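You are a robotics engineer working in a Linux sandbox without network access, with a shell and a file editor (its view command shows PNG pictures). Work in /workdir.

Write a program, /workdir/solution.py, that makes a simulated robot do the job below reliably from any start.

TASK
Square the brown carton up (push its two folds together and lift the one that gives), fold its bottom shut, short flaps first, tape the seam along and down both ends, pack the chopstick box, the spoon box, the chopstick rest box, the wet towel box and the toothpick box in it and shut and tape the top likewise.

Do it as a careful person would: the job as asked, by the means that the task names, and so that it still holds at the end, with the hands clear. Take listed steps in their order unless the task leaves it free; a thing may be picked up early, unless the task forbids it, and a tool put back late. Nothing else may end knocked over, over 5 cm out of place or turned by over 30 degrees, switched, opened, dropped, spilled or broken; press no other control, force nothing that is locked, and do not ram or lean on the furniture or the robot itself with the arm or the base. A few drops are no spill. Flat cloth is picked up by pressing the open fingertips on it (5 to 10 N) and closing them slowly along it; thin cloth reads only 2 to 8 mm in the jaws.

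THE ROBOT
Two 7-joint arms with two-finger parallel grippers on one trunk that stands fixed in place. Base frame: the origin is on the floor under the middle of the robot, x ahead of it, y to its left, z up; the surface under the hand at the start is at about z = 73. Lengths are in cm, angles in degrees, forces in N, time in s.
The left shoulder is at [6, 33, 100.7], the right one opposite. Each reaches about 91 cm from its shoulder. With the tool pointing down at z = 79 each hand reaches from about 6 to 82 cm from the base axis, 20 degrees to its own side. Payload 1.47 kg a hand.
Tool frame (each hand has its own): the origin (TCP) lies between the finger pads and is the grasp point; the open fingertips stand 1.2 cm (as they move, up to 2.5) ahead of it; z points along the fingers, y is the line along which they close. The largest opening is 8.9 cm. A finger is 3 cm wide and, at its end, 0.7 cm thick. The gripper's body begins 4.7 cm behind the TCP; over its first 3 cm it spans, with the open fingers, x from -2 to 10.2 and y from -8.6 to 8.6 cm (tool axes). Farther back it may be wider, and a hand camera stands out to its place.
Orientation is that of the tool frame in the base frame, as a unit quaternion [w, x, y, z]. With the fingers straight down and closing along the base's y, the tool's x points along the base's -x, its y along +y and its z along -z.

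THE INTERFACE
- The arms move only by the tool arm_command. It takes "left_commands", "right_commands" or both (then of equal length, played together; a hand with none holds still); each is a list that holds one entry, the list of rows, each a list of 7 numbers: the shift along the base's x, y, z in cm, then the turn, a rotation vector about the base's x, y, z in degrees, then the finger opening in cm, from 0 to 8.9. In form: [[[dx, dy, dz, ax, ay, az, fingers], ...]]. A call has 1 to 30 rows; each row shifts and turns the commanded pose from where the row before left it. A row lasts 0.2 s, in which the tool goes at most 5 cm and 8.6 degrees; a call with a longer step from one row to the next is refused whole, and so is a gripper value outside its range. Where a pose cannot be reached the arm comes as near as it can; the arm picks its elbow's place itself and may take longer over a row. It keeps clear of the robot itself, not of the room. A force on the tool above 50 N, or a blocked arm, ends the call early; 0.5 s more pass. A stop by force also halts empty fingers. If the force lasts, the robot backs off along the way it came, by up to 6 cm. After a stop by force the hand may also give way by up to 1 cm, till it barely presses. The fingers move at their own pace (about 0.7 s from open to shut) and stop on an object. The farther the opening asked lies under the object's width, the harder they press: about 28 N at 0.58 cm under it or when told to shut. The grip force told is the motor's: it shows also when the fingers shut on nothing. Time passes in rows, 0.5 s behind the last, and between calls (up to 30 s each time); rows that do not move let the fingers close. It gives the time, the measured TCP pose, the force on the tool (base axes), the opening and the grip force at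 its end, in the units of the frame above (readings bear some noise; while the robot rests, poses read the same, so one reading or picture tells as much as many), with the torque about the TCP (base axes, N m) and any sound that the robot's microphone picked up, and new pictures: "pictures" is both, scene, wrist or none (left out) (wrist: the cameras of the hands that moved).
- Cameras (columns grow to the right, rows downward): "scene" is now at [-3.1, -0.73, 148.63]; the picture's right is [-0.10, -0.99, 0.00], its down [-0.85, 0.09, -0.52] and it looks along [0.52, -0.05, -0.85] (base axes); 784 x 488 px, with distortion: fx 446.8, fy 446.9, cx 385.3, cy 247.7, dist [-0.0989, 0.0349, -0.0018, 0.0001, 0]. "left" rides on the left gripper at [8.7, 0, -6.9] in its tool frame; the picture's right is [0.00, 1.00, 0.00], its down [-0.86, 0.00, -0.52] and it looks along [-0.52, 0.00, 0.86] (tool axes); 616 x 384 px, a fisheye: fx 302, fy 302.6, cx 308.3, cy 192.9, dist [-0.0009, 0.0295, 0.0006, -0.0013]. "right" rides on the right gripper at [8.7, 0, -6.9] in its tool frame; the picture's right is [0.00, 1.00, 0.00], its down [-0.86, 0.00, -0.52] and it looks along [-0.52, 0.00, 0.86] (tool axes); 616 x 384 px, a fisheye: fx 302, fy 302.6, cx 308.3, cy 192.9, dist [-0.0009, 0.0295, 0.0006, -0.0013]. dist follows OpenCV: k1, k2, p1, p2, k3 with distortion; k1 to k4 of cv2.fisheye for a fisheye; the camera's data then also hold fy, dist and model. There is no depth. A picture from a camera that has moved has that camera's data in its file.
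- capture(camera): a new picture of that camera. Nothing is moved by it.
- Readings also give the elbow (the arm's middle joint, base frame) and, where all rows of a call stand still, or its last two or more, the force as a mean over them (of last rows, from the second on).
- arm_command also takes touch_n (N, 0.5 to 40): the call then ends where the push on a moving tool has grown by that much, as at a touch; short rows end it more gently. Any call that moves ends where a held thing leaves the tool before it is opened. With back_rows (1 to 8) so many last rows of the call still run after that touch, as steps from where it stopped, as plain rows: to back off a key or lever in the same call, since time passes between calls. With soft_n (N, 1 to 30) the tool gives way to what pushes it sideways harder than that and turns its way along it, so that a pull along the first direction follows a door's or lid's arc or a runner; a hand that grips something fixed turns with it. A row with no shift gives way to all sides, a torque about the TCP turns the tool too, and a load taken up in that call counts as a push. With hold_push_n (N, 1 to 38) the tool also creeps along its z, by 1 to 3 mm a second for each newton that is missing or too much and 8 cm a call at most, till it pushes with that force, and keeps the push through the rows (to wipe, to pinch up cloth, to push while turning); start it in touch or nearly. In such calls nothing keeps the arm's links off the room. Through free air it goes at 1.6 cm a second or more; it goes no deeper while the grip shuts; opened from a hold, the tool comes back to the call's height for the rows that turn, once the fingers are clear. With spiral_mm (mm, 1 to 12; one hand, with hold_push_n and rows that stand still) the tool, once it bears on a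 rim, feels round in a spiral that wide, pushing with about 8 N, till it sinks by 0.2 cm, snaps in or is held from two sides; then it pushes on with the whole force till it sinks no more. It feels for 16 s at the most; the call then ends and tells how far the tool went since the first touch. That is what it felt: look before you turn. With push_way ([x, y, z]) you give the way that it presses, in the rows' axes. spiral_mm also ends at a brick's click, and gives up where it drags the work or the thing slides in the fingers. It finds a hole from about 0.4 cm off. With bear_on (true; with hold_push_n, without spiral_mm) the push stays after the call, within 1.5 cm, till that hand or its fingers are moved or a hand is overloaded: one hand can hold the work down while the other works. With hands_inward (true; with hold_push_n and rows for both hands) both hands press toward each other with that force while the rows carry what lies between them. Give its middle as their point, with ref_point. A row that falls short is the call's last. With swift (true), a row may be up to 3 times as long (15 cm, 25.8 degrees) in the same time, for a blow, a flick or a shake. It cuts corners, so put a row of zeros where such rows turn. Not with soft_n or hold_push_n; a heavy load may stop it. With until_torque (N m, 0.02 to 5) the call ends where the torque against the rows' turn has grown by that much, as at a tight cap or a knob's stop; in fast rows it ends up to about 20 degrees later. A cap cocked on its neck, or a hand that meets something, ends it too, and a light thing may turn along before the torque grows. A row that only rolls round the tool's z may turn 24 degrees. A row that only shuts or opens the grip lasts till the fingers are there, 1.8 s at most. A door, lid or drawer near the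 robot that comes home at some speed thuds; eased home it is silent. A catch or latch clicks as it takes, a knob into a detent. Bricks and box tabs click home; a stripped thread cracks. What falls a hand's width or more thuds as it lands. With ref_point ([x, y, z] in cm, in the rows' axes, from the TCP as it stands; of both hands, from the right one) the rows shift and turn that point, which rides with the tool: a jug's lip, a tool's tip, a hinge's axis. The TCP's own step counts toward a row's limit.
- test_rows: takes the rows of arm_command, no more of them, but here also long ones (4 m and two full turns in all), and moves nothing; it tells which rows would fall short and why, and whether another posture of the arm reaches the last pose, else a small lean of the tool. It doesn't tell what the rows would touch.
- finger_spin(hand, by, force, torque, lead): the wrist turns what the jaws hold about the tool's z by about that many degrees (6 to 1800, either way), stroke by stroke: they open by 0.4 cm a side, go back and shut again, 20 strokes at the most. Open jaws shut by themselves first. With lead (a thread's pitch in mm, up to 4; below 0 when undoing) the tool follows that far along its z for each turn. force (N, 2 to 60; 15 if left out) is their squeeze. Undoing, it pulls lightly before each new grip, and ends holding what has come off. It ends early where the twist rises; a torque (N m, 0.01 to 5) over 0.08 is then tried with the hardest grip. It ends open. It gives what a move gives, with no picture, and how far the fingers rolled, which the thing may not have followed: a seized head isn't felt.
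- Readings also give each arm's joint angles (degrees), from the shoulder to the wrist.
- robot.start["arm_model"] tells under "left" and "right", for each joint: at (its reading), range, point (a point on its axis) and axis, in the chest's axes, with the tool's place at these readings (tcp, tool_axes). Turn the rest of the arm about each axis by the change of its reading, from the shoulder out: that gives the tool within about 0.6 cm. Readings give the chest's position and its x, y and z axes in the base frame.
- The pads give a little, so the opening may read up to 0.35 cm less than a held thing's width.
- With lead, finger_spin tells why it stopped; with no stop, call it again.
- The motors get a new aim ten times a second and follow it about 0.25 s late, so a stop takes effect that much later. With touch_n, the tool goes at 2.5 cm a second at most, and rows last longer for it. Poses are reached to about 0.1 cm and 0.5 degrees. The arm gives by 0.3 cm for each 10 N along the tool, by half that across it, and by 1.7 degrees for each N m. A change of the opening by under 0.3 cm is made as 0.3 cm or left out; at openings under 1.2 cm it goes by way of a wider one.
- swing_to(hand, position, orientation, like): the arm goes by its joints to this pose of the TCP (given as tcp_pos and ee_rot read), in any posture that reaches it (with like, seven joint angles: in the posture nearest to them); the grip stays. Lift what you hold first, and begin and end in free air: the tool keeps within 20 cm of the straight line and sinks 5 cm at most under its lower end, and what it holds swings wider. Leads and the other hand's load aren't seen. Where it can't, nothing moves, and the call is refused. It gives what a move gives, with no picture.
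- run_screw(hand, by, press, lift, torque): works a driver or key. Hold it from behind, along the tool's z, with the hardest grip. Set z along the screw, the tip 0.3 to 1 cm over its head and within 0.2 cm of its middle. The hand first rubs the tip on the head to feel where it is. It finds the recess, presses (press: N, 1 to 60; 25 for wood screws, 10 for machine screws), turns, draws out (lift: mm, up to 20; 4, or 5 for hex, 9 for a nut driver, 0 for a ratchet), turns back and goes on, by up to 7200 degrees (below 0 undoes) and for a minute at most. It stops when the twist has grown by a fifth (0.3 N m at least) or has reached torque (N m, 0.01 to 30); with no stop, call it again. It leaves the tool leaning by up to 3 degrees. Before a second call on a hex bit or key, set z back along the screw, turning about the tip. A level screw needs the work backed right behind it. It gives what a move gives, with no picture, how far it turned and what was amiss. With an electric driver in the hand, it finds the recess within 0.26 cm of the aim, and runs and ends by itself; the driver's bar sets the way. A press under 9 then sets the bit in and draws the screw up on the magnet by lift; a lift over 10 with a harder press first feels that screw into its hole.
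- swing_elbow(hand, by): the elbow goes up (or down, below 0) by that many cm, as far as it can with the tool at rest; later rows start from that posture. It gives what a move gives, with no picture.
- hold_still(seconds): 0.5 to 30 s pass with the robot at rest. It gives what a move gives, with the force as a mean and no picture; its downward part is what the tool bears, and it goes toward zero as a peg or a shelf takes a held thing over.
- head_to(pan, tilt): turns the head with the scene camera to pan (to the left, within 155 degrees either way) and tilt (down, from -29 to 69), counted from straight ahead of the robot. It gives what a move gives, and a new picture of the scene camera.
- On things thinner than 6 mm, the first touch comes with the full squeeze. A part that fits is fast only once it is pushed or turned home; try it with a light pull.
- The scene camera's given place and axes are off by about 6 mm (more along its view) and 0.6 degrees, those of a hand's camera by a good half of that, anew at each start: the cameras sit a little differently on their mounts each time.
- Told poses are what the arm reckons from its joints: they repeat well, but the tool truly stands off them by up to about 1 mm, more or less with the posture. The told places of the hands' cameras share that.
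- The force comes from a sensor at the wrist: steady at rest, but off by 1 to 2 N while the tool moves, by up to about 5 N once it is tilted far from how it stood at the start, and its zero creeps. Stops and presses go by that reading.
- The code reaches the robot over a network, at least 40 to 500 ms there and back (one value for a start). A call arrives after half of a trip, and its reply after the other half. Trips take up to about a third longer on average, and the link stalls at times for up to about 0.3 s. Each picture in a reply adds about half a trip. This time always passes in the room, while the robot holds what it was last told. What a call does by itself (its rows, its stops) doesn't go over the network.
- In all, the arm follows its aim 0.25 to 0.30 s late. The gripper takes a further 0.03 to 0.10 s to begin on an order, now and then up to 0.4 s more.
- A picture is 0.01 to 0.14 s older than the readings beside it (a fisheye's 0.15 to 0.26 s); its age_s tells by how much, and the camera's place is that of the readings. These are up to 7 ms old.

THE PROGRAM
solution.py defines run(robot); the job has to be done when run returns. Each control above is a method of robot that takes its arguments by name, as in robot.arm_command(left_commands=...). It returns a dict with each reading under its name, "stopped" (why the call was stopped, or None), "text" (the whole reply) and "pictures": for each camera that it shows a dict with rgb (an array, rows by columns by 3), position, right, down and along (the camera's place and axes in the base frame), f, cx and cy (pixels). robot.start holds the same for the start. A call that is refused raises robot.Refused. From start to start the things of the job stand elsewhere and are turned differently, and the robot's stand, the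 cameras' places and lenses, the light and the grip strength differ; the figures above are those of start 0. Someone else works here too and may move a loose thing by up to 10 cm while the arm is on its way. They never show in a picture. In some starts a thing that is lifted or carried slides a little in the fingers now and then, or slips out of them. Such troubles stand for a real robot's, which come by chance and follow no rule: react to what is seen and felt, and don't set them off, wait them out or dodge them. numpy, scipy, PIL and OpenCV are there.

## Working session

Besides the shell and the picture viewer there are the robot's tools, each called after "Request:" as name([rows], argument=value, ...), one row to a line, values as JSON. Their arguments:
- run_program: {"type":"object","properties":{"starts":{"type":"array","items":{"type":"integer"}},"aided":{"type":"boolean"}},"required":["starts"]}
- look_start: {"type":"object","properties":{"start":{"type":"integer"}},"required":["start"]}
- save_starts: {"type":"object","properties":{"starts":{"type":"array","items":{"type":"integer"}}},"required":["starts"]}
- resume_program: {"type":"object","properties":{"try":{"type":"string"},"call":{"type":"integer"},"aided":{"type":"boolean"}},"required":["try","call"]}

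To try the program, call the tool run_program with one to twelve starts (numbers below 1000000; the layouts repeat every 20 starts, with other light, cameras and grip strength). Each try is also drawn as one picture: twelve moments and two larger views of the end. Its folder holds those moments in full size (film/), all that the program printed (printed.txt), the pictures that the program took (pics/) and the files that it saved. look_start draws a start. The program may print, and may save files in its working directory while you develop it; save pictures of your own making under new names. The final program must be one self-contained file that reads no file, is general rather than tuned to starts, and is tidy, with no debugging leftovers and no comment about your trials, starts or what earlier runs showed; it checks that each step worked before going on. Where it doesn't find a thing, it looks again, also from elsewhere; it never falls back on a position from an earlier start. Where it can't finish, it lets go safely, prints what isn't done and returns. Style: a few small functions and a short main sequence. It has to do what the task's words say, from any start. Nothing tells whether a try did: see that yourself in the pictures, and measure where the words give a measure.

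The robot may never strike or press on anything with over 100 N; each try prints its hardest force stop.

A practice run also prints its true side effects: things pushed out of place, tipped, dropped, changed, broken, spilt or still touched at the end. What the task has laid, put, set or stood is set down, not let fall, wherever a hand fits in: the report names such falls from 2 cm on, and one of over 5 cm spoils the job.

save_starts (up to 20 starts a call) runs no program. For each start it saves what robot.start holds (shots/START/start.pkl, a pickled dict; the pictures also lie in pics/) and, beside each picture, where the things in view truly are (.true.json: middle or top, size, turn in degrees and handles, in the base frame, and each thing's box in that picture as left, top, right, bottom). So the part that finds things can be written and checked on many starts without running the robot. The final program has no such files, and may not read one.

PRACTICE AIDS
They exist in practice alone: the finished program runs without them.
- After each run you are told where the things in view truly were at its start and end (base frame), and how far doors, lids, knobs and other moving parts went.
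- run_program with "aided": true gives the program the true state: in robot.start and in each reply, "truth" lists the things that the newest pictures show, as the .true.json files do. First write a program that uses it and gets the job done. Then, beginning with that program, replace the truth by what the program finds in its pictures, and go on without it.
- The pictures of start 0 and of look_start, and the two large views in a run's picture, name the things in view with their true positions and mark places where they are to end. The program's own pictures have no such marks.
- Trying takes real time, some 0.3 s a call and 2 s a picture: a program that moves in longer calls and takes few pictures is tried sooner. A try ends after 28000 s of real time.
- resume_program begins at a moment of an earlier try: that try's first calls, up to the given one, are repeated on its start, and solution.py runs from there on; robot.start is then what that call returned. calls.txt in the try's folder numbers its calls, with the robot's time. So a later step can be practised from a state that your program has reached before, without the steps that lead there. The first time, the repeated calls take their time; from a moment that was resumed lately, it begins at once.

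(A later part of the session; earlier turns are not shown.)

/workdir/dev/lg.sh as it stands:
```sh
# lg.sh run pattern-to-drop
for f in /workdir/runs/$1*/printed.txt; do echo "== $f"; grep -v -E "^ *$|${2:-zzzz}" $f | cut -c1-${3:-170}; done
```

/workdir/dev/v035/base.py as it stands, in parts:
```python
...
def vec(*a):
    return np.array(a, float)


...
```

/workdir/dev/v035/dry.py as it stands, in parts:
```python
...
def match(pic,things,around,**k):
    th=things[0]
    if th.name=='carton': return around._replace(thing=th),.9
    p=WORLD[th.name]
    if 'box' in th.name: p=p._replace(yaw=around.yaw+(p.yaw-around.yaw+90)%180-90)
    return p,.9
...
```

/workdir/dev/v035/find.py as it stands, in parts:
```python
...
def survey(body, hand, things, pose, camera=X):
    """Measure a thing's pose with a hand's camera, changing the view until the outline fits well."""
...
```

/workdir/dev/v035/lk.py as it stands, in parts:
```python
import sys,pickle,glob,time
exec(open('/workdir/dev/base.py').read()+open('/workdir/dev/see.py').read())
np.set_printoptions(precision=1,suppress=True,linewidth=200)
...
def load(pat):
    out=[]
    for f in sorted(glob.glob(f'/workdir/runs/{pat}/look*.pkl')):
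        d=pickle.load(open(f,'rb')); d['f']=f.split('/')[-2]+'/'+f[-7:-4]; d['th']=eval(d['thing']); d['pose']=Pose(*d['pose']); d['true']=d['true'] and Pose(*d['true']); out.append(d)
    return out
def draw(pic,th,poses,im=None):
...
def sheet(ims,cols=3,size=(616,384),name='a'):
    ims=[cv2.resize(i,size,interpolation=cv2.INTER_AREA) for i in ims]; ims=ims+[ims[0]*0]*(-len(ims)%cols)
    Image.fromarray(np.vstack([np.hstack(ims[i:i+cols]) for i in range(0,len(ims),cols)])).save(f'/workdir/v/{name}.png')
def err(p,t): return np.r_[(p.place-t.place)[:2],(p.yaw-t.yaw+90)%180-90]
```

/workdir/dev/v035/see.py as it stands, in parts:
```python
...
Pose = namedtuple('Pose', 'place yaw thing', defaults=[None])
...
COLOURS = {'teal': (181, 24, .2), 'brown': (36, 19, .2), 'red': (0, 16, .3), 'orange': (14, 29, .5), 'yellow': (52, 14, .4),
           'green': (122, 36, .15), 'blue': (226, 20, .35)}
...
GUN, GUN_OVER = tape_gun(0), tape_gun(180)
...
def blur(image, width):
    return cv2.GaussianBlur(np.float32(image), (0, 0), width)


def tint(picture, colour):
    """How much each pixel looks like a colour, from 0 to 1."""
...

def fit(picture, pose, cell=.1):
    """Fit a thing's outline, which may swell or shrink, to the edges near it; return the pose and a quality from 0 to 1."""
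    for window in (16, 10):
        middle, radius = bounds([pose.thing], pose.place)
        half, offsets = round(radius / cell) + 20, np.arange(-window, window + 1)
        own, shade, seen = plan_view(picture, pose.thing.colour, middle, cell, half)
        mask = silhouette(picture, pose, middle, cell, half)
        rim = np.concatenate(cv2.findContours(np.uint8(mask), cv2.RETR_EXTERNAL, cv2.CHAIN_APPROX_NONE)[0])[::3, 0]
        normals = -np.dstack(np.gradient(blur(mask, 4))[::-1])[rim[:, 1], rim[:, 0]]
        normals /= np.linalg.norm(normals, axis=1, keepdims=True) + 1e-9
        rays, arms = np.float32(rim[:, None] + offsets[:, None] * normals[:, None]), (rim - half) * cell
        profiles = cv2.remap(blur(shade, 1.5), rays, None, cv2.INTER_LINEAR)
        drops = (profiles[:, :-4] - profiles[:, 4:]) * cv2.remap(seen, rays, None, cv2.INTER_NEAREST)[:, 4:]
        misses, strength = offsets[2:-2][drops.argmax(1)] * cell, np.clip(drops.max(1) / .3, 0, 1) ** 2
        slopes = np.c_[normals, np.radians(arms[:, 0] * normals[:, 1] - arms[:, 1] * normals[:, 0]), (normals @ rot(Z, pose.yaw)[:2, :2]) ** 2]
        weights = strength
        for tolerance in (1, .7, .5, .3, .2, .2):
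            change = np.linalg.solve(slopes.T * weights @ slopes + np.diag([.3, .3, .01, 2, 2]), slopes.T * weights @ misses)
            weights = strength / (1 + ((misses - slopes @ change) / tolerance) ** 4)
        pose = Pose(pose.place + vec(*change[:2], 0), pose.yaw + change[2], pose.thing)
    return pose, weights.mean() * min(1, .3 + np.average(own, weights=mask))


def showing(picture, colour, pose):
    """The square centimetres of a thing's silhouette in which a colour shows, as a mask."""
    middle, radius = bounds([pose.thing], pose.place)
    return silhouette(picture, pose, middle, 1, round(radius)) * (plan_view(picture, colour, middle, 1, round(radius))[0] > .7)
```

View /workdir/v/a.png

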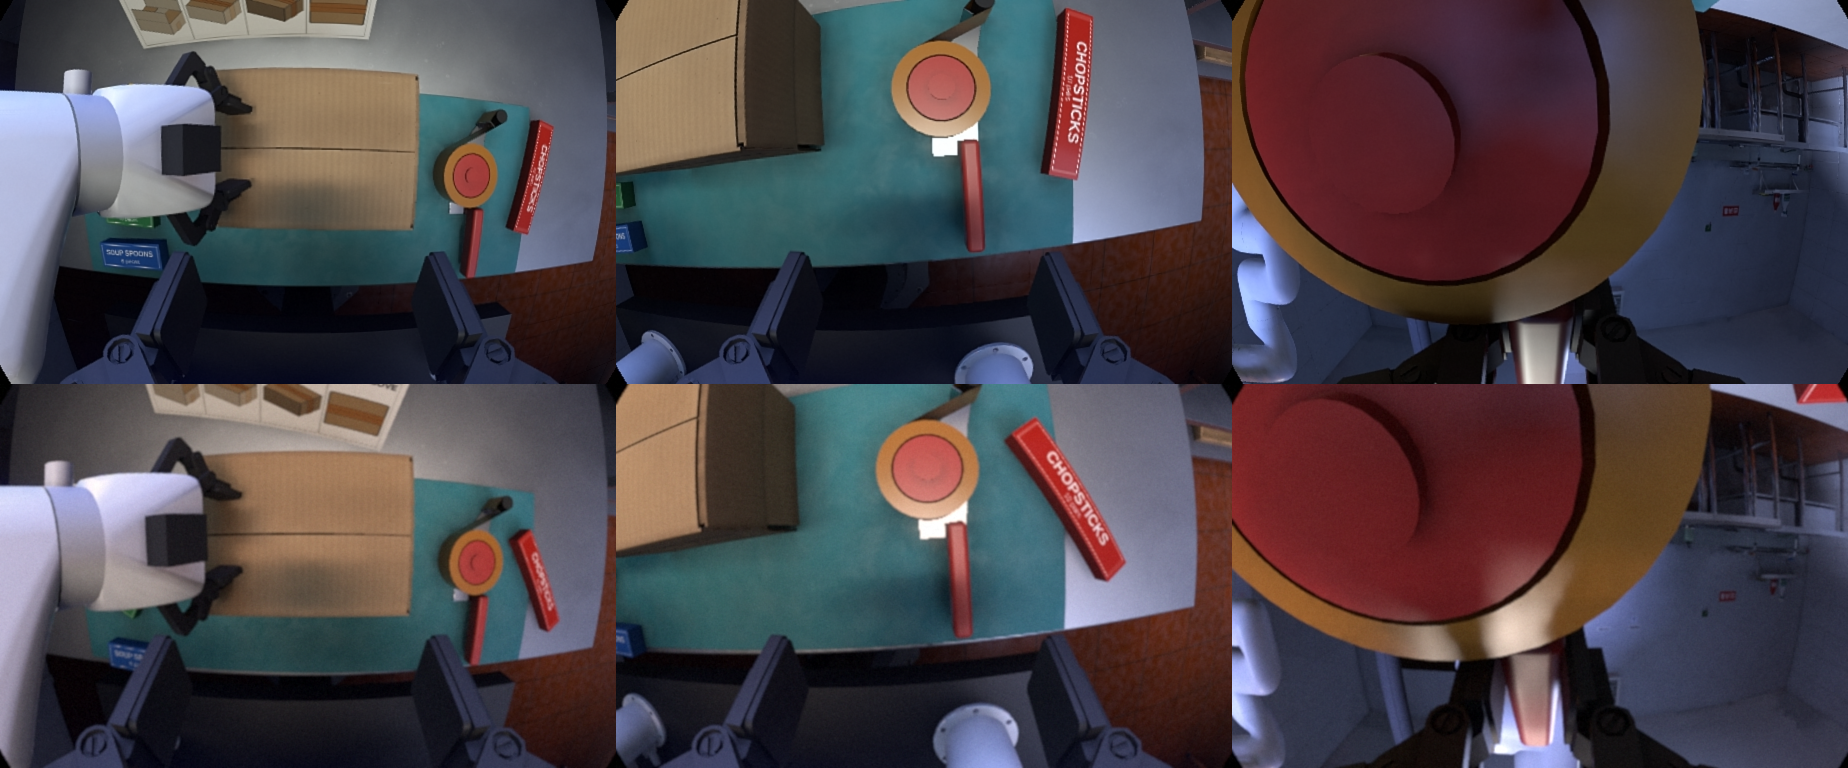

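```bash
cd /workdir; python3 - <<'E'
exec(open('dev/lk.py').read())
L=[x for x in load('035_start31') if x['tag']=='survey' and 170<x['t']<310]
L=[L[i] for i in (0,1,5,6,7)]
for d in L: print(d['f'],d['thing'],d['q'],err(d['pose'],d['true']))
ims=[draw(d['picture'],d['th'],[d['pose'],d['true']]) for d in L]
ims.append(np.uint8(np.dstack([tint(L[0]['picture'],'brown'),tint(L[0]['picture'],'teal'),0*tint(L[0]['picture'],'teal')])*255))
sheet(ims,3)
E
sh dev/lg.sh 035_start33 'both|squeeze|swing' 165 | head -42; grep -h '  moved' runs/03[345]*/printed.txt | grep -v gun | awk '{print}' | cut -c1-110 | awk '!/7[5-9]\.[0-9]\] .* (-?[0-9]+\.0) 0$/ || 1' | wc -l
```

```text
035_start31/011 STANDING 0.32221667844667773 [ 0.9 -0.2 -0.4]
035_start31/012 STANDING 0.16459158642440896 [ 0.2 -3.1  1.8]
035_start31/017 HALF_SHUT 0.40383925701105033 [-0.1 -0.   0.6]
035_start31/018 HALF_SHUT 0.45450429931368685 [1.  0.1 0.3]
035_start31/020 HALF_SHUT 0.6321294932504888 [-0.2 -0.   0.1]
== /workdir/runs/035_start33/printed.txt
    2 find MAT [ 46.5 -11. ] 0 q 0.48 err None
    2 find GUNS[0] [ 42.5 -39. ] -5 q 0.61 err None
    9 survey GUNS[0] [ 40.7 -43.1] 0.0 q 0.73 err [ 0.2 -0.1  1. ]
   17 survey GUNS[0] [ 40.7 -42.8] -0.3 q 0.75 err [0.3 0.1 0.7]
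   17 mount [1.  0.4 0.4] r[ 41.5 -35.2 101.5]F[0 0 0]w8.9
   23 find FLAT [ 46.5 -10. ] 0 q 0.76 err None
   28 survey FLAT [ 44.6 -10.9] -0.5 q 0.65 err None
   40 bare carton 0.0
      moved chopstick rest box [42.5, 16.8, 75.3] [42.8, 18.8, 75.3] 94.0 0
   46 board left l[42.  11.6 78.4]F[0 0 0]w0.0 r[ 41.6 -33.4  78. ]F[0 0 0]w0.0
TROUBLE square: no room beside the fold
   46 angles W 2.0 - 178.0 B 0.0 - 0.0 0.0 T 0.0 - 0.0 0.0 None None None
   49 find FLAT [ 46.5 -10. ] 0 q 0.77 err None
   55 survey FLAT [ 44.6 -10.9] -0.5 q 0.64 err None
   63 bare carton 0.0
   69 board left l[41.9 11.5 78.4]F[0 0 0]w0.0 r[ 41.5 -33.3  78.1]F[0 0 0]w0.0
TROUBLE square: no room beside the fold
   69 angles W 2.0 - 178.0 B 0.0 - 0.0 0.0 T 0.0 - 0.0 0.0 None None None
   73 find FLAT [ 46.5 -10. ] 0 q 0.77 err None
   78 survey FLAT [ 44.6 -10.9] -0.5 q 0.64 err None
   87 bare carton 0.0
   93 board left l[42.  11.4 78.2]F[0 0 0]w0.0 r[ 41.5 -33.2  78. ]F[0 0 0]w0.0
TROUBLE square: no room beside the fold
   93 angles W 2.0 - 178.0 B 0.0 - 0.0 0.0 T 0.0 - 0.0 0.0 None None None
   97 find FLAT [ 46.5 -10. ] 0 q 0.77 err None
  102 survey FLAT [ 44.6 -10.9] -0.5 q 0.63 err None
  111 bare carton 1.0
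  118 board left l[42.  11.5 76.3]F[0 0 0]w0.0 r[ 41.5 -33.3  78. ]F[0 0 0]w0.0
  122 board right l[42.  11.5 76.5]F[0 0 0]w0.0 r[ 41.6 -33.3  76.2]F[0 0 0]w0.0
  126 gap 42.84 l[42.  11.6 76.5]F[0 1 0]w0.0 r[ 41.6 -31.3  76.4]F[0 0 0]w0.0
  137 angles W 62.1 - 117.9 B 0.0 -0.0 0.1 0.0 T -0.0 -0.0 - 0.0 [45.1, -1.0, 74.0] -91.0 0
  158 STOP stopped in row 11 (right hand): the held thing left the tool; the commanded pose is now th
  161 held l[42.  24.7 98.6]F[0 0 0]w0.0 r[41.9 -7.3 87.7]F[ -6 -10  17]w5.2
  172 STOP stopped in row 3 (right hand): the held thing left the tool; the commanded pose is now the
  179 angles W 93.1 93.1 86.9 B 0.0 -0.0 - 0.0 T - -0.0 - 0.0 [45.0, -7.0, 74.0] -91.0 0
  179 find TUBE [46.5 -5. ] 0 q 0.47 err [1.5 2.  1. ]
  184 survey TUBE [45. -6.] -1.2 q 0.79 err [ 0.   1.  -0.2]
  197 bare carton 0.0
  214 down 0.08 l[55.   9.1 88.6]F[0 2 0]w3.0 r[ 51.4 -21.2  88.6]F[-1 -1 -1]w3.0
  220 find STANDING [54.5 -5.5] -11.6 q 0.31 err [ 1.1  0.4 -5.6]
  226 survey STANDING [53.2 -5.9] -6.3 q 0.58 err [-0.1 -0.  -0.3]
68
```

View /workdir/v/a.png

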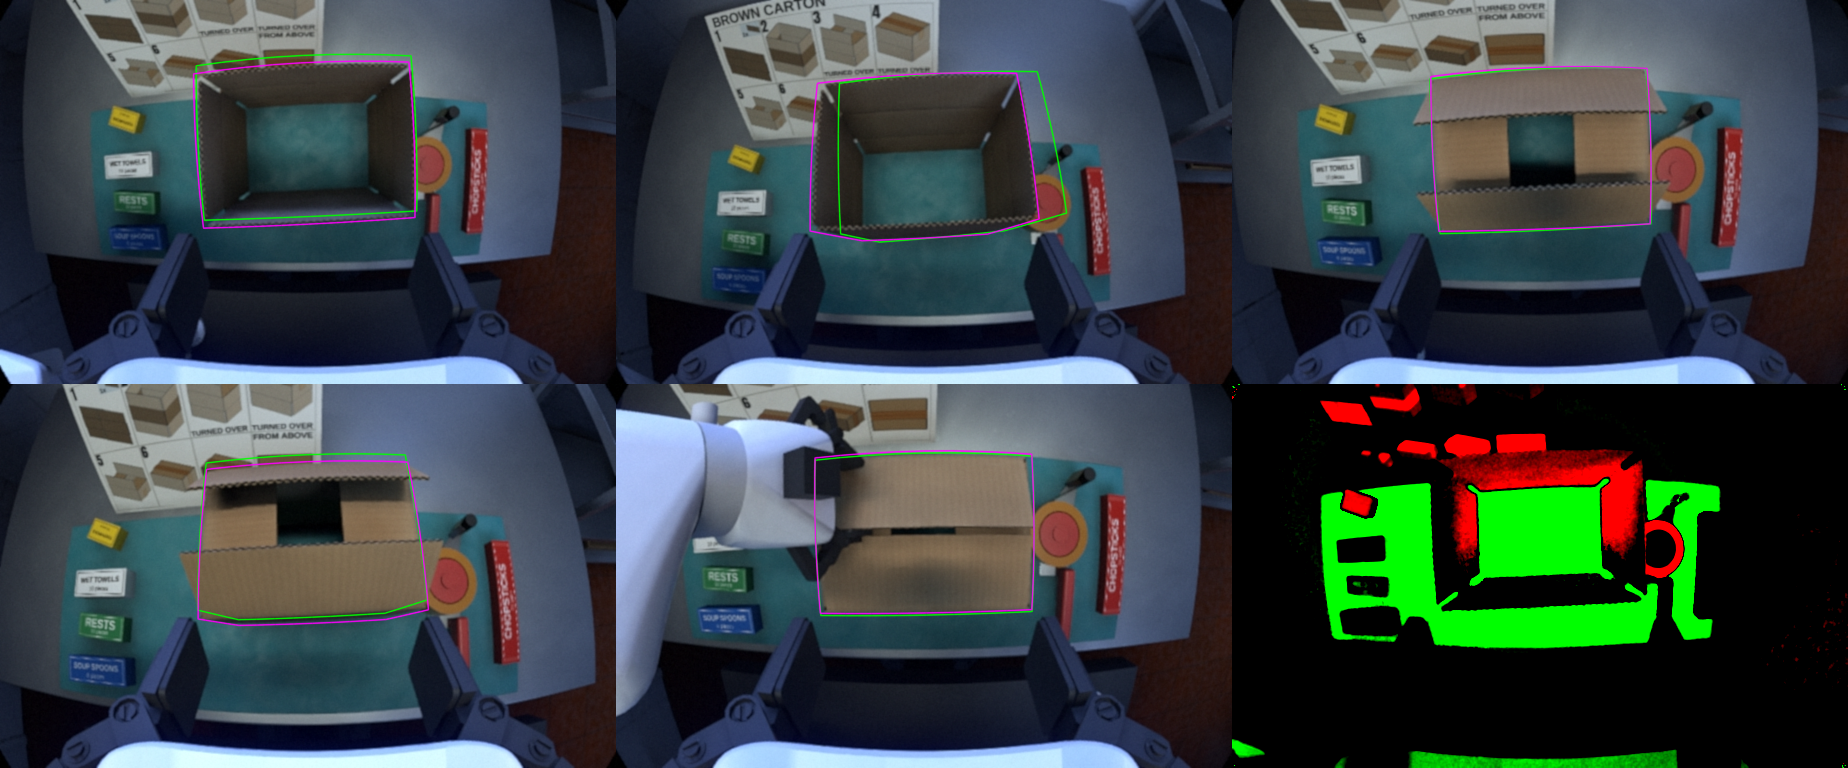

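```bash
cd /workdir; ls runs/035_start33/film; sed -n 16,34p runs/035_start33/calls.txt | tr '\n' ';'; grep swing runs/035_start33/printed.txt | head -14; python3 - <<'E'
exec(open('dev/lk.py').read())
L=[x for x in load('035_start33') if x['tag']=='survey' and x['thing']=='FLAT']
f=sorted(glob.glob('runs/035_start33/film/*'))
ims=[draw(d['picture'],d['th'],[d['pose']]) for d in (L[0],L[1])]+[np.array(Image.open(x).convert('RGB')) for x in f[1:3]]
sheet(ims,2,(784,488))
E
```

```text
00_0s.png
01_69s.png
02_118s.png
03_258s.png
04_343s.png
05_399s.png
06_475s.png
07_531s.png
08_595s.png
09_627s.png
10_662s.png
11_717s.png
16 26.8 s arm_command;17 28.1 s hold_still;18 28.3 s capture;19 31.0 s arm_command;20 35.2 s swing_to;21 36.8 s swing_to;22 39.7 s arm_command;23 40.0 s capture;24 42.0 s arm_command;25 44.4 s arm_command;26 45.7 s arm_command;27 45.9 s capture;28 49.2 s arm_command;29 49.5 s capture;30 51.2 s swing_to;31 53.5 s arm_command;32 54.8 s hold_still;33 55.0 s capture;34 57.7 s arm_command;    2 swing right 14.9 [ 35. -45. -18. 119.   9.  96. -67.]
   23 swing right 5.6 [  8. -48.   4. 125.  -2.  80.  12.]
   31 swing left 9.4 [ 10. -38.   2. 112.   1. 105.  12.]
   35 swing right 8.1 [  6. -38.   4. 112.   3. 106.  11.]
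   49 swing right 5.7 [  8. -48.   4. 125.  -2.  80.  12.]
   58 swing left 8.3 [  6. -38.   4. 112.   3. 106.   9.]
   59 swing right 8.1 [  6. -38.   4. 112.   3. 106.  11.]
   73 swing right 5.8 [  8. -48.   4. 125.  -2.  80.  12.]
   82 swing left 8.3 [  6. -38.   4. 112.   3. 106.   9.]
   83 swing right 8.1 [  6. -38.   4. 112.   3. 106.  11.]
   97 swing right 5.8 [  8. -48.   4. 125.  -2.  80.  12.]
  106 swing left 8.3 [  6. -38.   4. 112.   3. 106.   9.]
  106 swing right 8.1 [  6. -38.   4. 112.   3. 106.  11.]
  179 swing right 4.5 [ 14. -48.   1. 125.  -5.  80.  15.]
```

View /workdir/v/a.png

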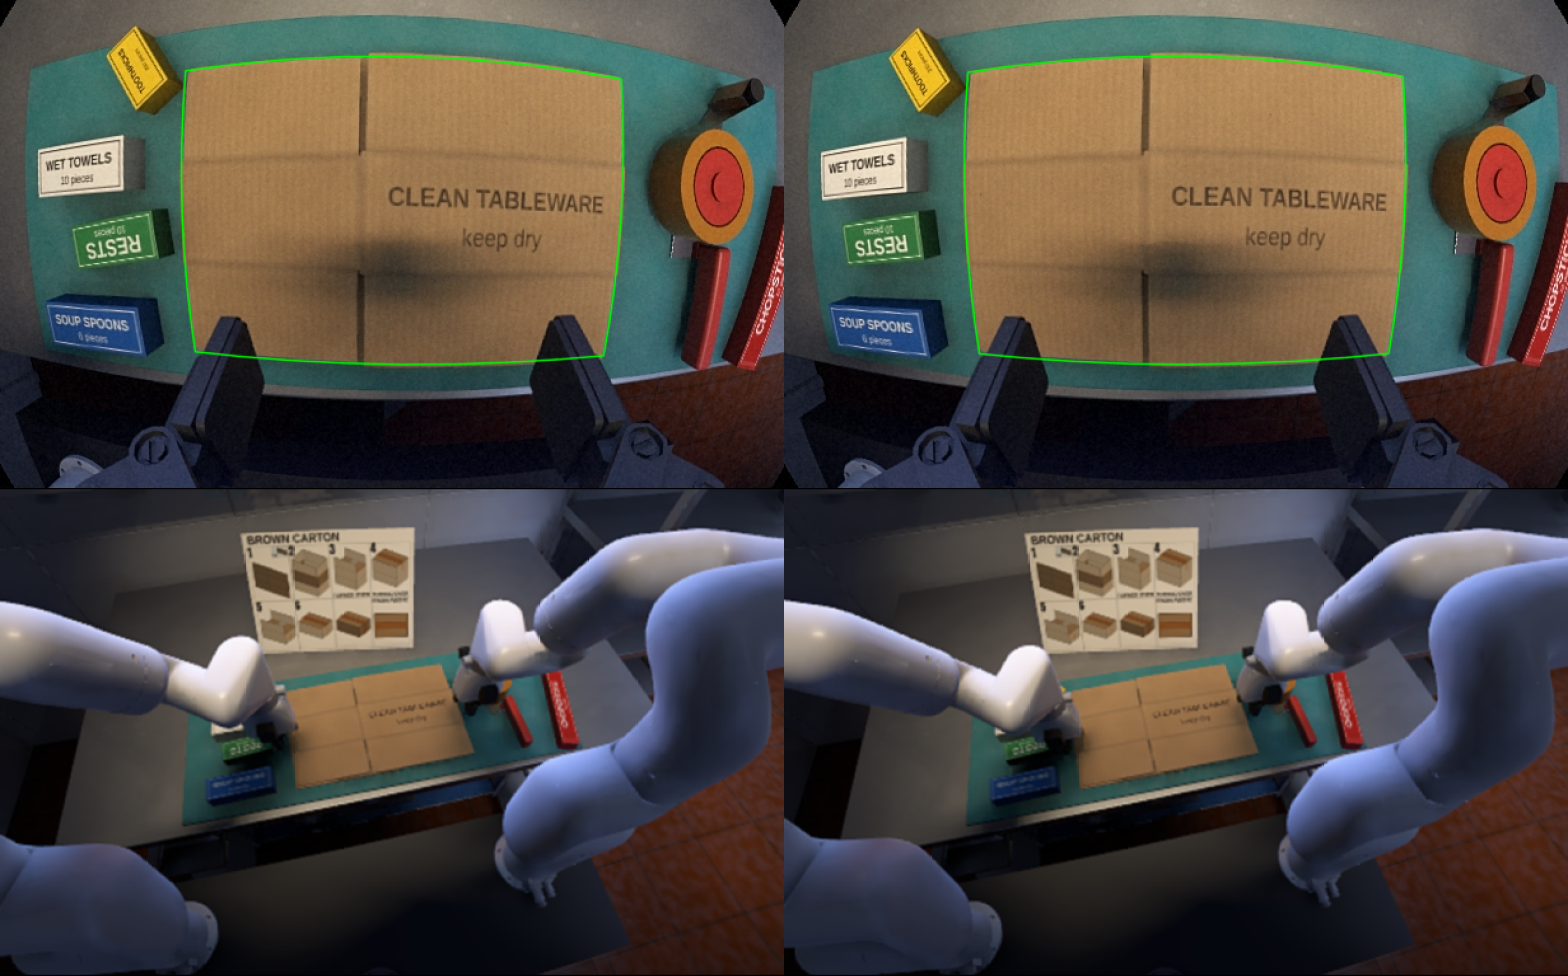

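```bash
cd /workdir; cat > dev/ev.py <<'E'
# offline check of survey(): python3 dev/ev.py [patch.py]
import sys, os
exec(open('/workdir/dev/lk.py').read())
cv2.setNumThreads(1)
prep = lambda p: p
if len(sys.argv) > 1: exec(open(sys.argv[1]).read())
from multiprocessing import Pool
files = sorted(glob.glob('/workdir/runs/03[4-9]_start*/look*.pkl') + glob.glob('/workdir/runs/04*_start*/look*.pkl'))
def one(f):
    d = pickle.load(open(f, 'rb'))
    if d['tag'] != os.environ.get('TAG', 'survey') or not d['true']: return None
    th = eval(d['thing']); t = Pose(*d['true'], th); old = Pose(*d['pose'], th)
    if th.name == 'tape gun' and (th is not GUN or d['truth']['red tape gun']['tilt'] > 5): return None
    pic = prep(d['picture'])
    guess = Pose(t.place + vec(1, -1, 0), old.yaw + 2, th)
    if d['tag'] == 'survey': p, q = fit(pic, match(pic, [th], guess)[0])
    else: p, q = match(pic, [th], guess)
    return f.split('/')[-2] + '/' + f[-7:-4], d['thing'], err(p, t), q
R = [r for r in Pool(2).map(one, files, 8) if r]
pickle.dump(R, open('/tmp/ev.pkl', 'wb'))
for k in sorted({r[1] for r in R}):
    E = np.array([r[2] for r in R if r[1] == k]); Q = np.array([r[3] for r in R if r[1] == k]); N = [r[0] for r in R if r[1] == k]
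    bad = [(n, e.round(1).tolist(), round(q, 2)) for n, e, q in zip(N, E, Q) if np.abs(e[:2]).max() > .75 * (1 if os.environ.get('TAG', 'survey') == 'survey' else 5) or abs(e[2]) > (2.5 if os.environ.get('TAG', 'survey') == 'survey' else 12)]
    print(k, len(E), 'med', np.median(E, 0).round(2).tolist(), 'p90', np.percentile(np.abs(E), 90, axis=0).round(2).tolist(), 'q10/50', np.percentile(Q, [0, 10, 50]).round(2).tolist(), 'low', (Q < .5).sum(), 'bad', len(bad), *(sorted(bad, key=lambda b: -b[2])[:3]))
E
time python3 dev/ev.py
python3 - <<'E'
exec(open('dev/lk.py').read())
for r in sorted(glob.glob('runs/035_start*')):
    L=load(r.split('/')[1])[:12]; out=[]
    for d in [L[0]]+[x for x in L if x['tag']=='survey'][:4]:
        p=d['picture']; m=np.median(p['rgb'][tint(p,'teal')>.7],0); out.append((m/m[1]*100).round().astype(int)[[0,2]].tolist()+[int(m[1])])
    print(r,out)
E
```

```text
BOXES[0] 12 med [0.01, 0.06, 0.18] p90 [0.14, 0.13, 0.43] q10/50 [0.73, 0.8, 0.91] low 0 bad 0
BOXES[1] 30 med [-0.08, 0.01, -0.15] p90 [8.44, 6.79, 1.04] q10/50 [0.2, 0.35, 0.56] low 9 bad 4 ('035_start39/034', [-8.1, -7.6, -2.4], np.float64(0.74)) ('035_start2/035', [-11.1, -8.5, -0.0], np.float64(0.35)) ('035_start26/038', [-13.1, -16.3, -4.5], np.float64(0.32))
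BOXES[2] 45 med [-0.04, 0.0, 0.03] p90 [0.28, 0.35, 0.8] q10/50 [0.35, 0.42, 0.53] low 22 bad 0
BOXES[3] 16 med [-0.13, 0.31, -0.24] p90 [3.05, 4.55, 5.79] q10/50 [0.31, 0.59, 0.96] low 2 bad 2 ('035_start26/052', [-12.8, 8.7, 11.3], np.float64(0.42)) ('035_start26/051', [-5.8, 9.4, 10.3], np.float64(0.31))
BOXES[4] 10 med [-0.15, -0.03, 0.54] p90 [0.77, 0.31, 3.21] q10/50 [0.2, 0.38, 0.53] low 5 bad 4 ('035_start28/050', [-0.8, 0.3, 1.3], np.float64(0.49)) ('035_start2/055', [-0.2, -0.3, -3.0], np.float64(0.41)) ('035_start26/056', [-0.1, -0.1, 2.8], np.float64(0.39))
FLAT 19 med [-0.03, 0.17, -0.03] p90 [0.2, 0.25, 1.03] q10/50 [0.5, 0.52, 0.57] low 0 bad 0
GUN 14 med [0.13, 0.03, 0.2] p90 [0.44, 0.24, 0.78] q10/50 [0.57, 0.59, 0.71] low 0 bad 0
GUNS[0] 26 med [0.18, 0.03, 0.49] p90 [0.46, 0.37, 1.21] q10/50 [0.47, 0.53, 0.67] low 2 bad 1 ('035_start36/004', [0.8, -0.1, 1.3], np.float64(0.59))
HALF_SHUT 164 med [0.04, 0.04, 0.0] p90 [0.23, 0.23, 0.54] q10/50 [0.4, 0.57, 0.75] low 5 bad 11 ('035_start36/026', [-0.0, -0.9, -0.2], np.float64(0.88)) ('035_start36/020', [0.0, -0.9, 0.2], np.float64(0.87)) ('035_start36/032', [-0.1, -0.9, 0.5], np.float64(0.87))
LYING 10 med [-0.09, 0.06, 0.04] p90 [0.14, 0.15, 0.37] q10/50 [0.63, 0.72, 0.86] low 0 bad 0
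SHUT 26 med [0.06, 0.01, 0.16] p90 [0.12, 0.16, 0.56] q10/50 [0.7, 0.72, 0.8] low 0 bad 0
STANDING 23 med [0.02, -0.05, -0.13] p90 [0.86, 0.23, 0.7] q10/50 [0.16, 0.32, 0.58] low 10 bad 6 ('035_start21/011', [1.5, 0.1, 0.4], np.float64(0.48)) ('035_start21/012', [1.5, 0.1, 0.3], np.float64(0.47)) ('035_start31/013', [0.8, -0.2, -0.3], np.float64(0.33))
TUBE 16 med [-0.01, 0.96, -0.03] p90 [0.44, 1.02, 0.43] q10/50 [0.52, 0.54, 0.82] low 0 bad 15 ('035_start2/009', [-0.0, 0.9, -0.2], np.float64(0.93)) ('035_start29/008', [-0.0, 1.0, -0.4], np.float64(0.92)) ('035_start37/008', [0.1, 1.0, 0.2], np.float64(0.87))
runs/035_start0 [[55, 104, 78], [57, 111, 118], [56, 110, 125], [53, 106, 101], [55, 106, 106]]
runs/035_start2 [[57, 104, 83], [60, 107, 121], [60, 107, 99], [60, 106, 107], [56, 105, 99]]
runs/035_start21 [[62, 91, 104], [65, 93, 153], [64, 96, 142], [62, 93, 112], [63, 93, 112]]
runs/035_start26 [[62, 92, 88], [68, 93, 122], [65, 95, 121], [62, 91, 106], [63, 89, 92]]
runs/035_start28 [[62, 93, 81], [63, 93, 95], [62, 95, 82], [57, 91, 80], [58, 92, 86]]
runs/035_start29 [[55, 110, 88], [58, 109, 86], [56, 112, 84], [53, 106, 83], [52, 107, 75]]
runs/035_start31 [[56, 104, 54], [54, 112, 84], [51, 116, 70], [52, 113, 77], [49, 109, 79]]
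runs/035_start33 [[58, 94, 86], [60, 101, 119], [60, 103, 111], [57, 96, 105], [58, 96, 108]]
runs/035_start36 [[53, 108, 87], [62, 111, 111], [59, 109, 112], [57, 104, 110], [59, 104, 93]]
runs/035_start37 [[54, 107, 84], [57, 109, 70], [57, 109, 70], [54, 104, 74], [55, 104, 80]]
runs/035_start38 [[58, 97, 115], [60, 101, 133], [57, 104, 127], [56, 99, 103], [57, 101, 99]]
runs/035_start39 [[56, 109, 91], [63, 113, 83], [60, 113, 91], [58, 103, 88], [60, 104, 96]]
real	0m32.652s
user	0m57.494s
sys	0m5.196s
```

```bash
cd /workdir; grep -B6 -A6 AIDED runs/035_start39/printed.txt | cut -c1-150; python3 - <<'E'
exec(open('dev/lk.py').read())
ims=[]
for r,n in (('39','034'),('2','035'),('26','038'),('26','051'),('28','050'),('21','011')):
    d=[x for x in load('035_start'+r) if x['f'].endswith(n)][0]; print(d['f'],d['thing'],d['q'],err(d['pose'],d['true']))
    ims.append(draw(d['picture'],d['th'],[d['pose'],d['true']]))
sheet(ims,3)
E
```

```text
  543 swing right 5.0 [  3. -48.   6. 125.   1.  80.   9.]
  550 survey HALF_SHUT [50. -7.] -7.5 q 0.68 err [ 0.1 -0.1 -0.5]
  553 area spoon box [np.float32(0.0)]
  553 find BOXES[1] [30.5 20.5] -90 q 0.70 err [ 1.8 -1.3 -2. ]
  553 swing left 23.7 [  3. -48.   6. 125.   1.  80.   9.]
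  562 survey BOXES[1] [20.5 14.2] 90.3 q 0.75 err [-8.2 -7.6 -1.7]
   AIDED
  566 bare spoon box 0.0
  572 grip l[28.7 21.8 77.9]F[0 0 1]w5.0
  581 box spoon box ([49.3, -4.9, 97.5], 82.0, 0) tcp [49.4 -4.9 99.8] carton [49.9, -6.9, 74.6] -97.0
      moved spoon box [49.3, -4.9, 97.5] [49.6, -2.7, 76.3] 83.0 0
  592 set down -0.11 l[49.7 -2.7 78.6]F[1 0 0]w5.0
      moved spoon box [49.6, -2.7, 76.3] [44.2, -2.1, 76.3] 83.0 0
035_start39/034 BOXES[1] 0.7463467036930226 [-8.2 -7.6 -1.7]
035_start2/035 BOXES[1] 0.36261843570785907 [-11.1  -8.5   0.3]
035_start26/038 BOXES[1] 0.3592066491974228 [-13.9  -8.8   8.9]
035_start26/051 BOXES[3] 0.29855270585699123 [-6.3  9.5 10.4]
035_start28/050 BOXES[4] 0.4895932099412354 [-0.8  0.3  1.5]
035_start21/011 STANDING 0.4918831335286367 [1.2 0.1 0.3]
```

View /workdir/v/a.png

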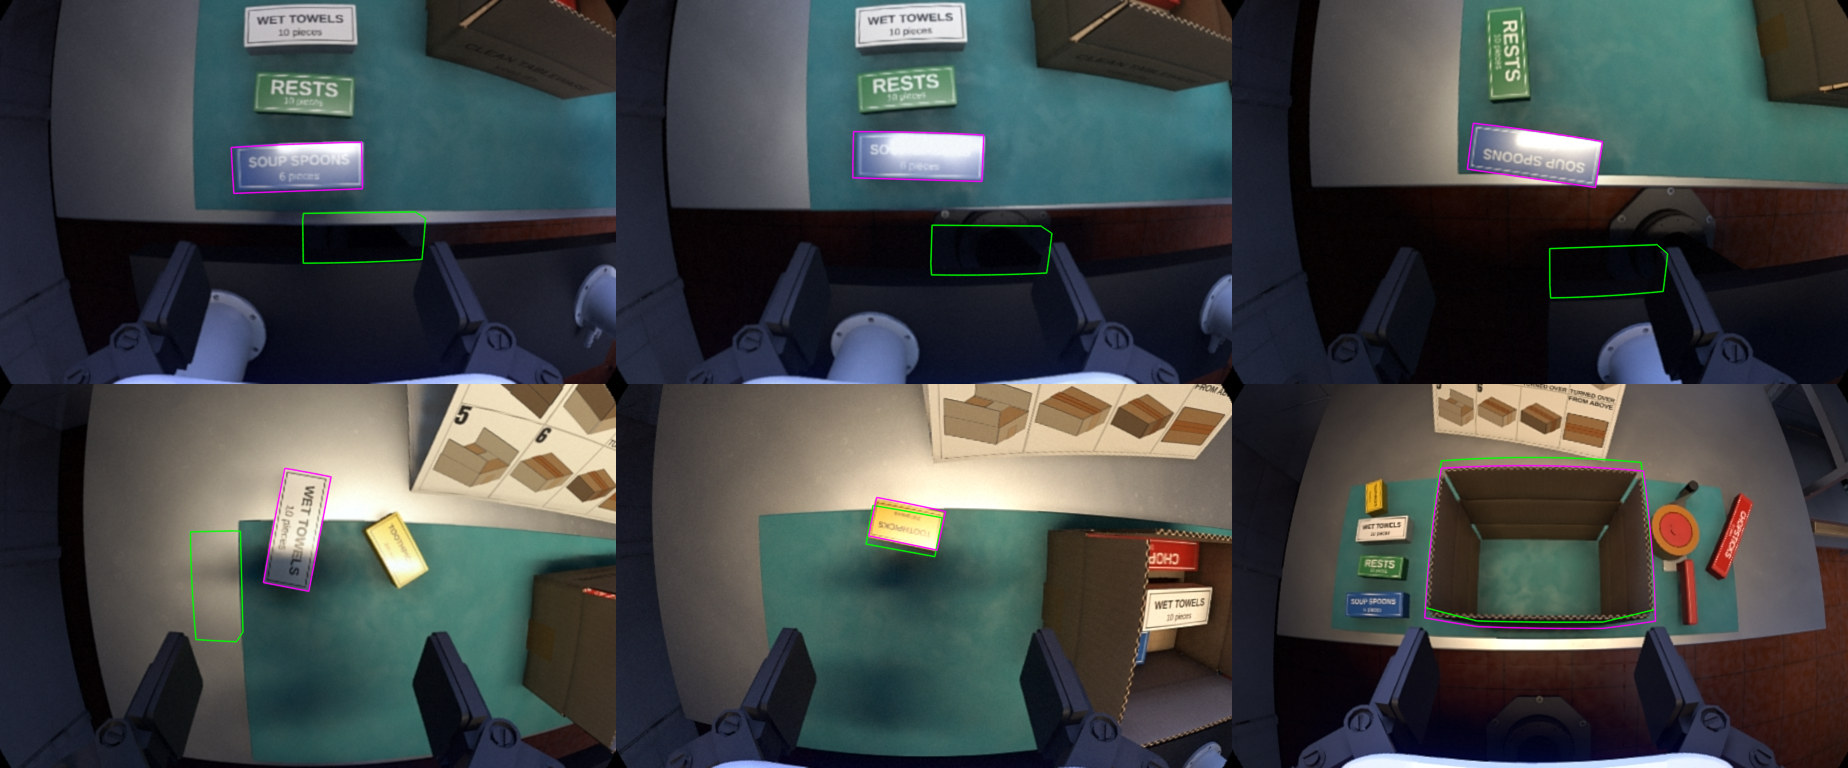

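```bash
cd /workdir; cat > /tmp/p1.py <<'E'
import os
RG,BG,LEAST,SW,DARK=[float(x) for x in os.environ.get('P','.6,1.0,.2,2,12').split(',')]
COLOURS['brown']=(36,19,LEAST)
def tint(picture, colour):
    hue, saturation, value = cv2.split(cv2.cvtColor(blur(picture['rgb'], .7), cv2.COLOR_RGB2HSV))
    if colour == 'white':
        teal = tint(picture, 'teal') * value
        board = (blur(teal * value, 20) + 255) / (blur(teal, 20) + 1)
        return np.clip((value / board - 1.15) / .35, 0, 1) * np.clip((.38 - saturation) / .1, 0, 1)
    middle, spread, least = COLOURS[colour]
    return np.clip((spread - abs((hue - middle + 180) % 360 - 180)) / 8 + .5, 0, 1) * np.clip((saturation - least) / .12 + .5, 0, 1)*np.clip(value/DARK-1,0,1)
def prep(p):
    if not RG: return p
    m=np.median(p['rgb'][tint(p,'teal')>.7],0)
    return {**p,'rgb':p['rgb']*(vec(RG,1,BG)*m[1]/m)}
src=open('/workdir/dev/see.py').read(); src=src[src.index('def fit('):src.index('def showing')].replace('[.3, .3, .01, 2, 2]','[.3,.3,.01,SW,SW]')
exec(src)
E
for P in .6,1.0,.2,2,16 .6,1.0,.2,60,16 .62,.97,.2,60,16 .62,.97,.2,300,16; do echo "== $P"; P=$P python3 dev/ev.py /tmp/p1.py | sed 's/np.float64//g; s/035_start//g' | cut -c1-230; done
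```

```text
== .6,1.0,.2,2,16
BOXES[0] 12 med [0.04, 0.07, 0.22] p90 [0.13, 0.12, 0.41] q10/50 [0.85, 0.87, 0.92] low 0 bad 0
BOXES[1] 30 med [-0.04, 0.01, -0.11] p90 [0.32, 0.49, 0.58] q10/50 [0.25, 0.35, 0.5] low 15 bad 0
BOXES[2] 45 med [-0.05, 0.0, 0.16] p90 [0.28, 0.32, 0.8] q10/50 [0.36, 0.38, 0.6] low 20 bad 0
BOXES[3] 16 med [-0.04, 0.22, -0.2] p90 [0.26, 0.36, 0.59] q10/50 [0.54, 0.7, 0.98] low 0 bad 0
BOXES[4] 10 med [-0.15, -0.01, 0.14] p90 [0.48, 0.3, 1.93] q10/50 [0.15, 0.26, 0.47] low 6 bad 0
FLAT 19 med [-0.02, 0.17, -0.07] p90 [0.21, 0.22, 1.09] q10/50 [0.5, 0.51, 0.59] low 0 bad 0
GUN 14 med [0.12, 0.03, 0.11] p90 [0.44, 0.23, 0.76] q10/50 [0.69, 0.69, 0.75] low 0 bad 0
GUNS[0] 26 med [0.17, 0.08, 0.59] p90 [0.45, 0.37, 1.1] q10/50 [0.47, 0.57, 0.71] low 1 bad 1 ('36/004', [0.8, -0.1, 1.4], (0.64))
HALF_SHUT 164 med [0.08, 0.04, 0.03] p90 [0.28, 0.24, 0.55] q10/50 [0.29, 0.55, 0.75] low 13 bad 9 ('36/026', [-0.0, -0.9, -0.1], (0.88)) ('36/032', [-0.1, -0.9, 0.5], (0.88)) ('36/044', [0.1, -0.9, 0.5], (0.88))
LYING 10 med [-0.07, 0.06, 0.14] p90 [0.15, 0.16, 0.47] q10/50 [0.78, 0.83, 0.87] low 0 bad 0
SHUT 26 med [0.08, 0.01, 0.1] p90 [0.16, 0.16, 0.56] q10/50 [0.53, 0.67, 0.76] low 0 bad 0
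STANDING 23 med [-0.01, -0.04, -0.29] p90 [0.23, 0.26, 0.9] q10/50 [0.49, 0.5, 0.65] low 3 bad 0
TUBE 16 med [0.03, 0.96, -0.02] p90 [0.29, 1.02, 0.36] q10/50 [0.61, 0.66, 0.73] low 0 bad 15 ('2/009', [0.1, 0.9, -0.2], (0.94)) ('0/008', [0.1, 1.0, -0.1], (0.93)) ('29/008', [0.1, 1.0, -0.5], (0.92))
== .6,1.0,.2,60,16
BOXES[0] 12 med [0.04, 0.07, 0.21] p90 [0.13, 0.12, 0.43] q10/50 [0.81, 0.84, 0.89] low 0 bad 0
BOXES[1] 30 med [-0.04, 0.01, -0.04] p90 [0.32, 0.49, 0.62] q10/50 [0.25, 0.34, 0.49] low 16 bad 0
BOXES[2] 45 med [-0.05, -0.0, 0.11] p90 [0.27, 0.32, 0.78] q10/50 [0.3, 0.31, 0.53] low 21 bad 0
BOXES[3] 16 med [-0.05, 0.22, -0.2] p90 [0.26, 0.36, 0.62] q10/50 [0.53, 0.67, 0.96] low 0 bad 0
BOXES[4] 10 med [-0.11, -0.05, 0.48] p90 [0.34, 0.36, 2.3] q10/50 [0.11, 0.26, 0.46] low 6 bad 1 ('034_start3/048', [-1.1, -0.1, 0.2], (0.11))
FLAT 19 med [0.01, 0.17, -0.2] p90 [0.3, 0.22, 1.22] q10/50 [0.46, 0.49, 0.53] low 6 bad 0
GUN 14 med [0.18, 0.05, 0.13] p90 [0.48, 0.23, 0.77] q10/50 [0.6, 0.61, 0.73] low 0 bad 0
GUNS[0] 26 med [0.2, 0.08, 0.6] p90 [0.46, 0.37, 0.96] q10/50 [0.47, 0.53, 0.69] low 1 bad 1 ('36/004', [0.9, -0.1, 1.3], (0.52))
HALF_SHUT 164 med [0.08, 0.03, 0.05] p90 [0.23, 0.23, 0.54] q10/50 [0.28, 0.51, 0.72] low 15 bad 3 ('37/043', [7.1, 0.2, -0.1], (0.32)) ('37/048', [7.2, 0.2, 0.4], (0.29)) ('37/052', [7.0, 0.2, -0.2], (0.28))
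LYING 10 med [-0.08, 0.07, 0.21] p90 [0.15, 0.14, 0.47] q10/50 [0.73, 0.75, 0.84] low 0 bad 0
SHUT 26 med [0.08, -0.0, 0.13] p90 [0.16, 0.26, 0.57] q10/50 [0.52, 0.65, 0.74] low 0 bad 0
STANDING 23 med [0.0, -0.06, -0.29] p90 [0.18, 0.25, 0.62] q10/50 [0.45, 0.46, 0.61] low 5 bad 0
TUBE 16 med [0.0, 0.95, -0.02] p90 [0.27, 1.02, 0.42] q10/50 [0.48, 0.6, 0.69] low 1 bad 15 ('0/008', [0.1, 1.0, -0.1], (0.92)) ('29/008', [0.1, 1.0, -0.5], (0.88)) ('2/009', [0.1, 0.9, -0.2], (0.85))
== .62,.97,.2,60,16
BOXES[0] 12 med [0.05, 0.07, 0.23] p90 [0.12, 0.11, 0.39] q10/50 [0.76, 0.8, 0.88] low 0 bad 0
BOXES[1] 30 med [-0.04, 0.02, 0.06] p90 [0.32, 0.48, 0.56] q10/50 [0.2, 0.28, 0.45] low 20 bad 0
BOXES[2] 45 med [-0.08, -0.01, 0.03] p90 [0.24, 0.33, 0.94] q10/50 [0.17, 0.21, 0.45] low 23 bad 0
BOXES[3] 16 med [-0.05, 0.28, -0.18] p90 [0.28, 0.37, 0.69] q10/50 [0.29, 0.66, 0.93] low 1 bad 1 ('26/051', [-5.5, 9.6, 11.2], (0.29))
BOXES[4] 10 med [-0.09, -0.02, 1.06] p90 [0.34, 0.31, 4.11] q10/50 [0.06, 0.17, 0.34] low 8 bad 2 ('26/056', [-0.0, -0.2, 3.9], (0.4)) ('034_start3/048', [-0.8, -0.0, 6.2], (0.06))
FLAT 19 med [-0.01, 0.17, -0.21] p90 [0.31, 0.24, 1.17] q10/50 [0.44, 0.48, 0.53] low 4 bad 0
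GUN 14 med [0.2, 0.05, 0.19] p90 [0.48, 0.23, 0.86] q10/50 [0.58, 0.61, 0.71] low 0 bad 0
GUNS[0] 26 med [0.22, 0.08, 0.54] p90 [0.46, 0.38, 0.9] q10/50 [0.5, 0.58, 0.7] low 1 bad 1 ('36/004', [0.8, -0.1, 1.2], (0.5))
HALF_SHUT 164 med [0.06, 0.02, 0.01] p90 [0.28, 0.28, 0.66] q10/50 [0.19, 0.43, 0.6] low 33 bad 10 ('034_start3/041', [3.7, 0.2, -0.5], (0.36)) ('034_start3/050', [3.7, 0.2, -0.6], (0.35)) ('034_start3/046', [3.7, 0.2, -0.6], (0.3
LYING 10 med [-0.1, 0.07, 0.04] p90 [0.17, 0.14, 0.61] q10/50 [0.55, 0.56, 0.65] low 0 bad 0
SHUT 26 med [0.05, -0.01, 0.18] p90 [0.13, 0.28, 0.59] q10/50 [0.46, 0.48, 0.59] low 6 bad 0
STANDING 23 med [0.02, -0.06, -0.36] p90 [0.59, 0.28, 0.54] q10/50 [0.28, 0.44, 0.54] low 7 bad 2 ('21/012', [0.8, 0.1, 0.5], (0.43)) ('034_start6/014', [3.7, 0.4, -0.4], (0.28))
TUBE 16 med [-0.04, 0.95, 0.07] p90 [0.31, 1.02, 0.4] q10/50 [0.47, 0.52, 0.66] low 1 bad 15 ('0/008', [0.1, 1.0, 0.1], (0.85)) ('2/009', [0.1, 0.9, -0.2], (0.82)) ('28/008', [-0.1, 1.1, 0.3], (0.82))
== .62,.97,.2,300,16
BOXES[0] 12 med [0.04, 0.07, 0.21] p90 [0.13, 0.11, 0.44] q10/50 [0.67, 0.7, 0.81] low 0 bad 0
BOXES[1] 30 med [-0.04, 0.02, 0.08] p90 [0.32, 0.49, 0.57] q10/50 [0.2, 0.28, 0.45] low 21 bad 0
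BOXES[2] 45 med [-0.1, -0.01, -0.12] p90 [0.22, 0.32, 0.78] q10/50 [0.11, 0.12, 0.39] low 24 bad 0
BOXES[3] 16 med [-0.05, 0.28, -0.12] p90 [0.27, 0.38, 0.64] q10/50 [0.29, 0.65, 0.9] low 1 bad 1 ('26/051', [-5.5, 9.6, 11.2], (0.29))
BOXES[4] 10 med [-0.08, -0.07, 1.12] p90 [0.39, 0.32, 2.68] q10/50 [0.08, 0.17, 0.33] low 8 bad 3 ('26/056', [0.0, -0.2, 4.3], (0.38)) ('2/055', [-0.1, -0.2, -2.5], (0.28)) ('034_start3/048', [-1.3, -0.2, 1.9], (0.08))
FLAT 19 med [0.07, 0.16, -0.14] p90 [0.4, 0.23, 1.29] q10/50 [0.29, 0.41, 0.48] low 11 bad 0
GUN 14 med [0.22, 0.05, 0.21] p90 [0.49, 0.22, 0.85] q10/50 [0.58, 0.6, 0.72] low 0 bad 0
GUNS[0] 26 med [0.23, 0.06, 0.56] p90 [0.47, 0.38, 0.82] q10/50 [0.51, 0.58, 0.69] low 0 bad 1 ('36/004', [0.8, -0.1, 0.9], (0.51))
HALF_SHUT 164 med [0.03, 0.03, 0.03] p90 [0.26, 0.31, 0.79] q10/50 [0.17, 0.35, 0.52] low 68 bad 10 ('034_start3/041', [3.7, 0.2, -0.6], (0.35)) ('034_start3/050', [3.7, 0.2, -0.6], (0.35)) ('034_start3/046', [3.7, 0.2, -0.7], (0.
LYING 10 med [-0.15, 0.08, -0.12] p90 [0.36, 0.15, 0.65] q10/50 [0.45, 0.48, 0.63] low 2 bad 0
SHUT 26 med [0.01, -0.01, 0.17] p90 [0.12, 0.28, 0.63] q10/50 [0.34, 0.36, 0.52] low 10 bad 0
STANDING 23 med [0.04, -0.12, -0.26] p90 [0.64, 0.3, 0.56] q10/50 [0.27, 0.36, 0.47] low 15 bad 2 ('21/012', [0.8, 0.0, 0.5], (0.37)) ('034_start6/014', [3.6, 0.4, -0.3], (0.27))
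TUBE 16 med [-0.03, 0.93, 0.02] p90 [0.36, 1.02, 0.36] q10/50 [0.41, 0.43, 0.59] low 5 bad 15 ('0/008', [0.0, 1.0, 0.2], (0.81)) ('28/008', [-0.1, 1.1, 0.3], (0.81)) ('034_start0/011', [-0.1, 1.0, 0.1], (0.69))
```

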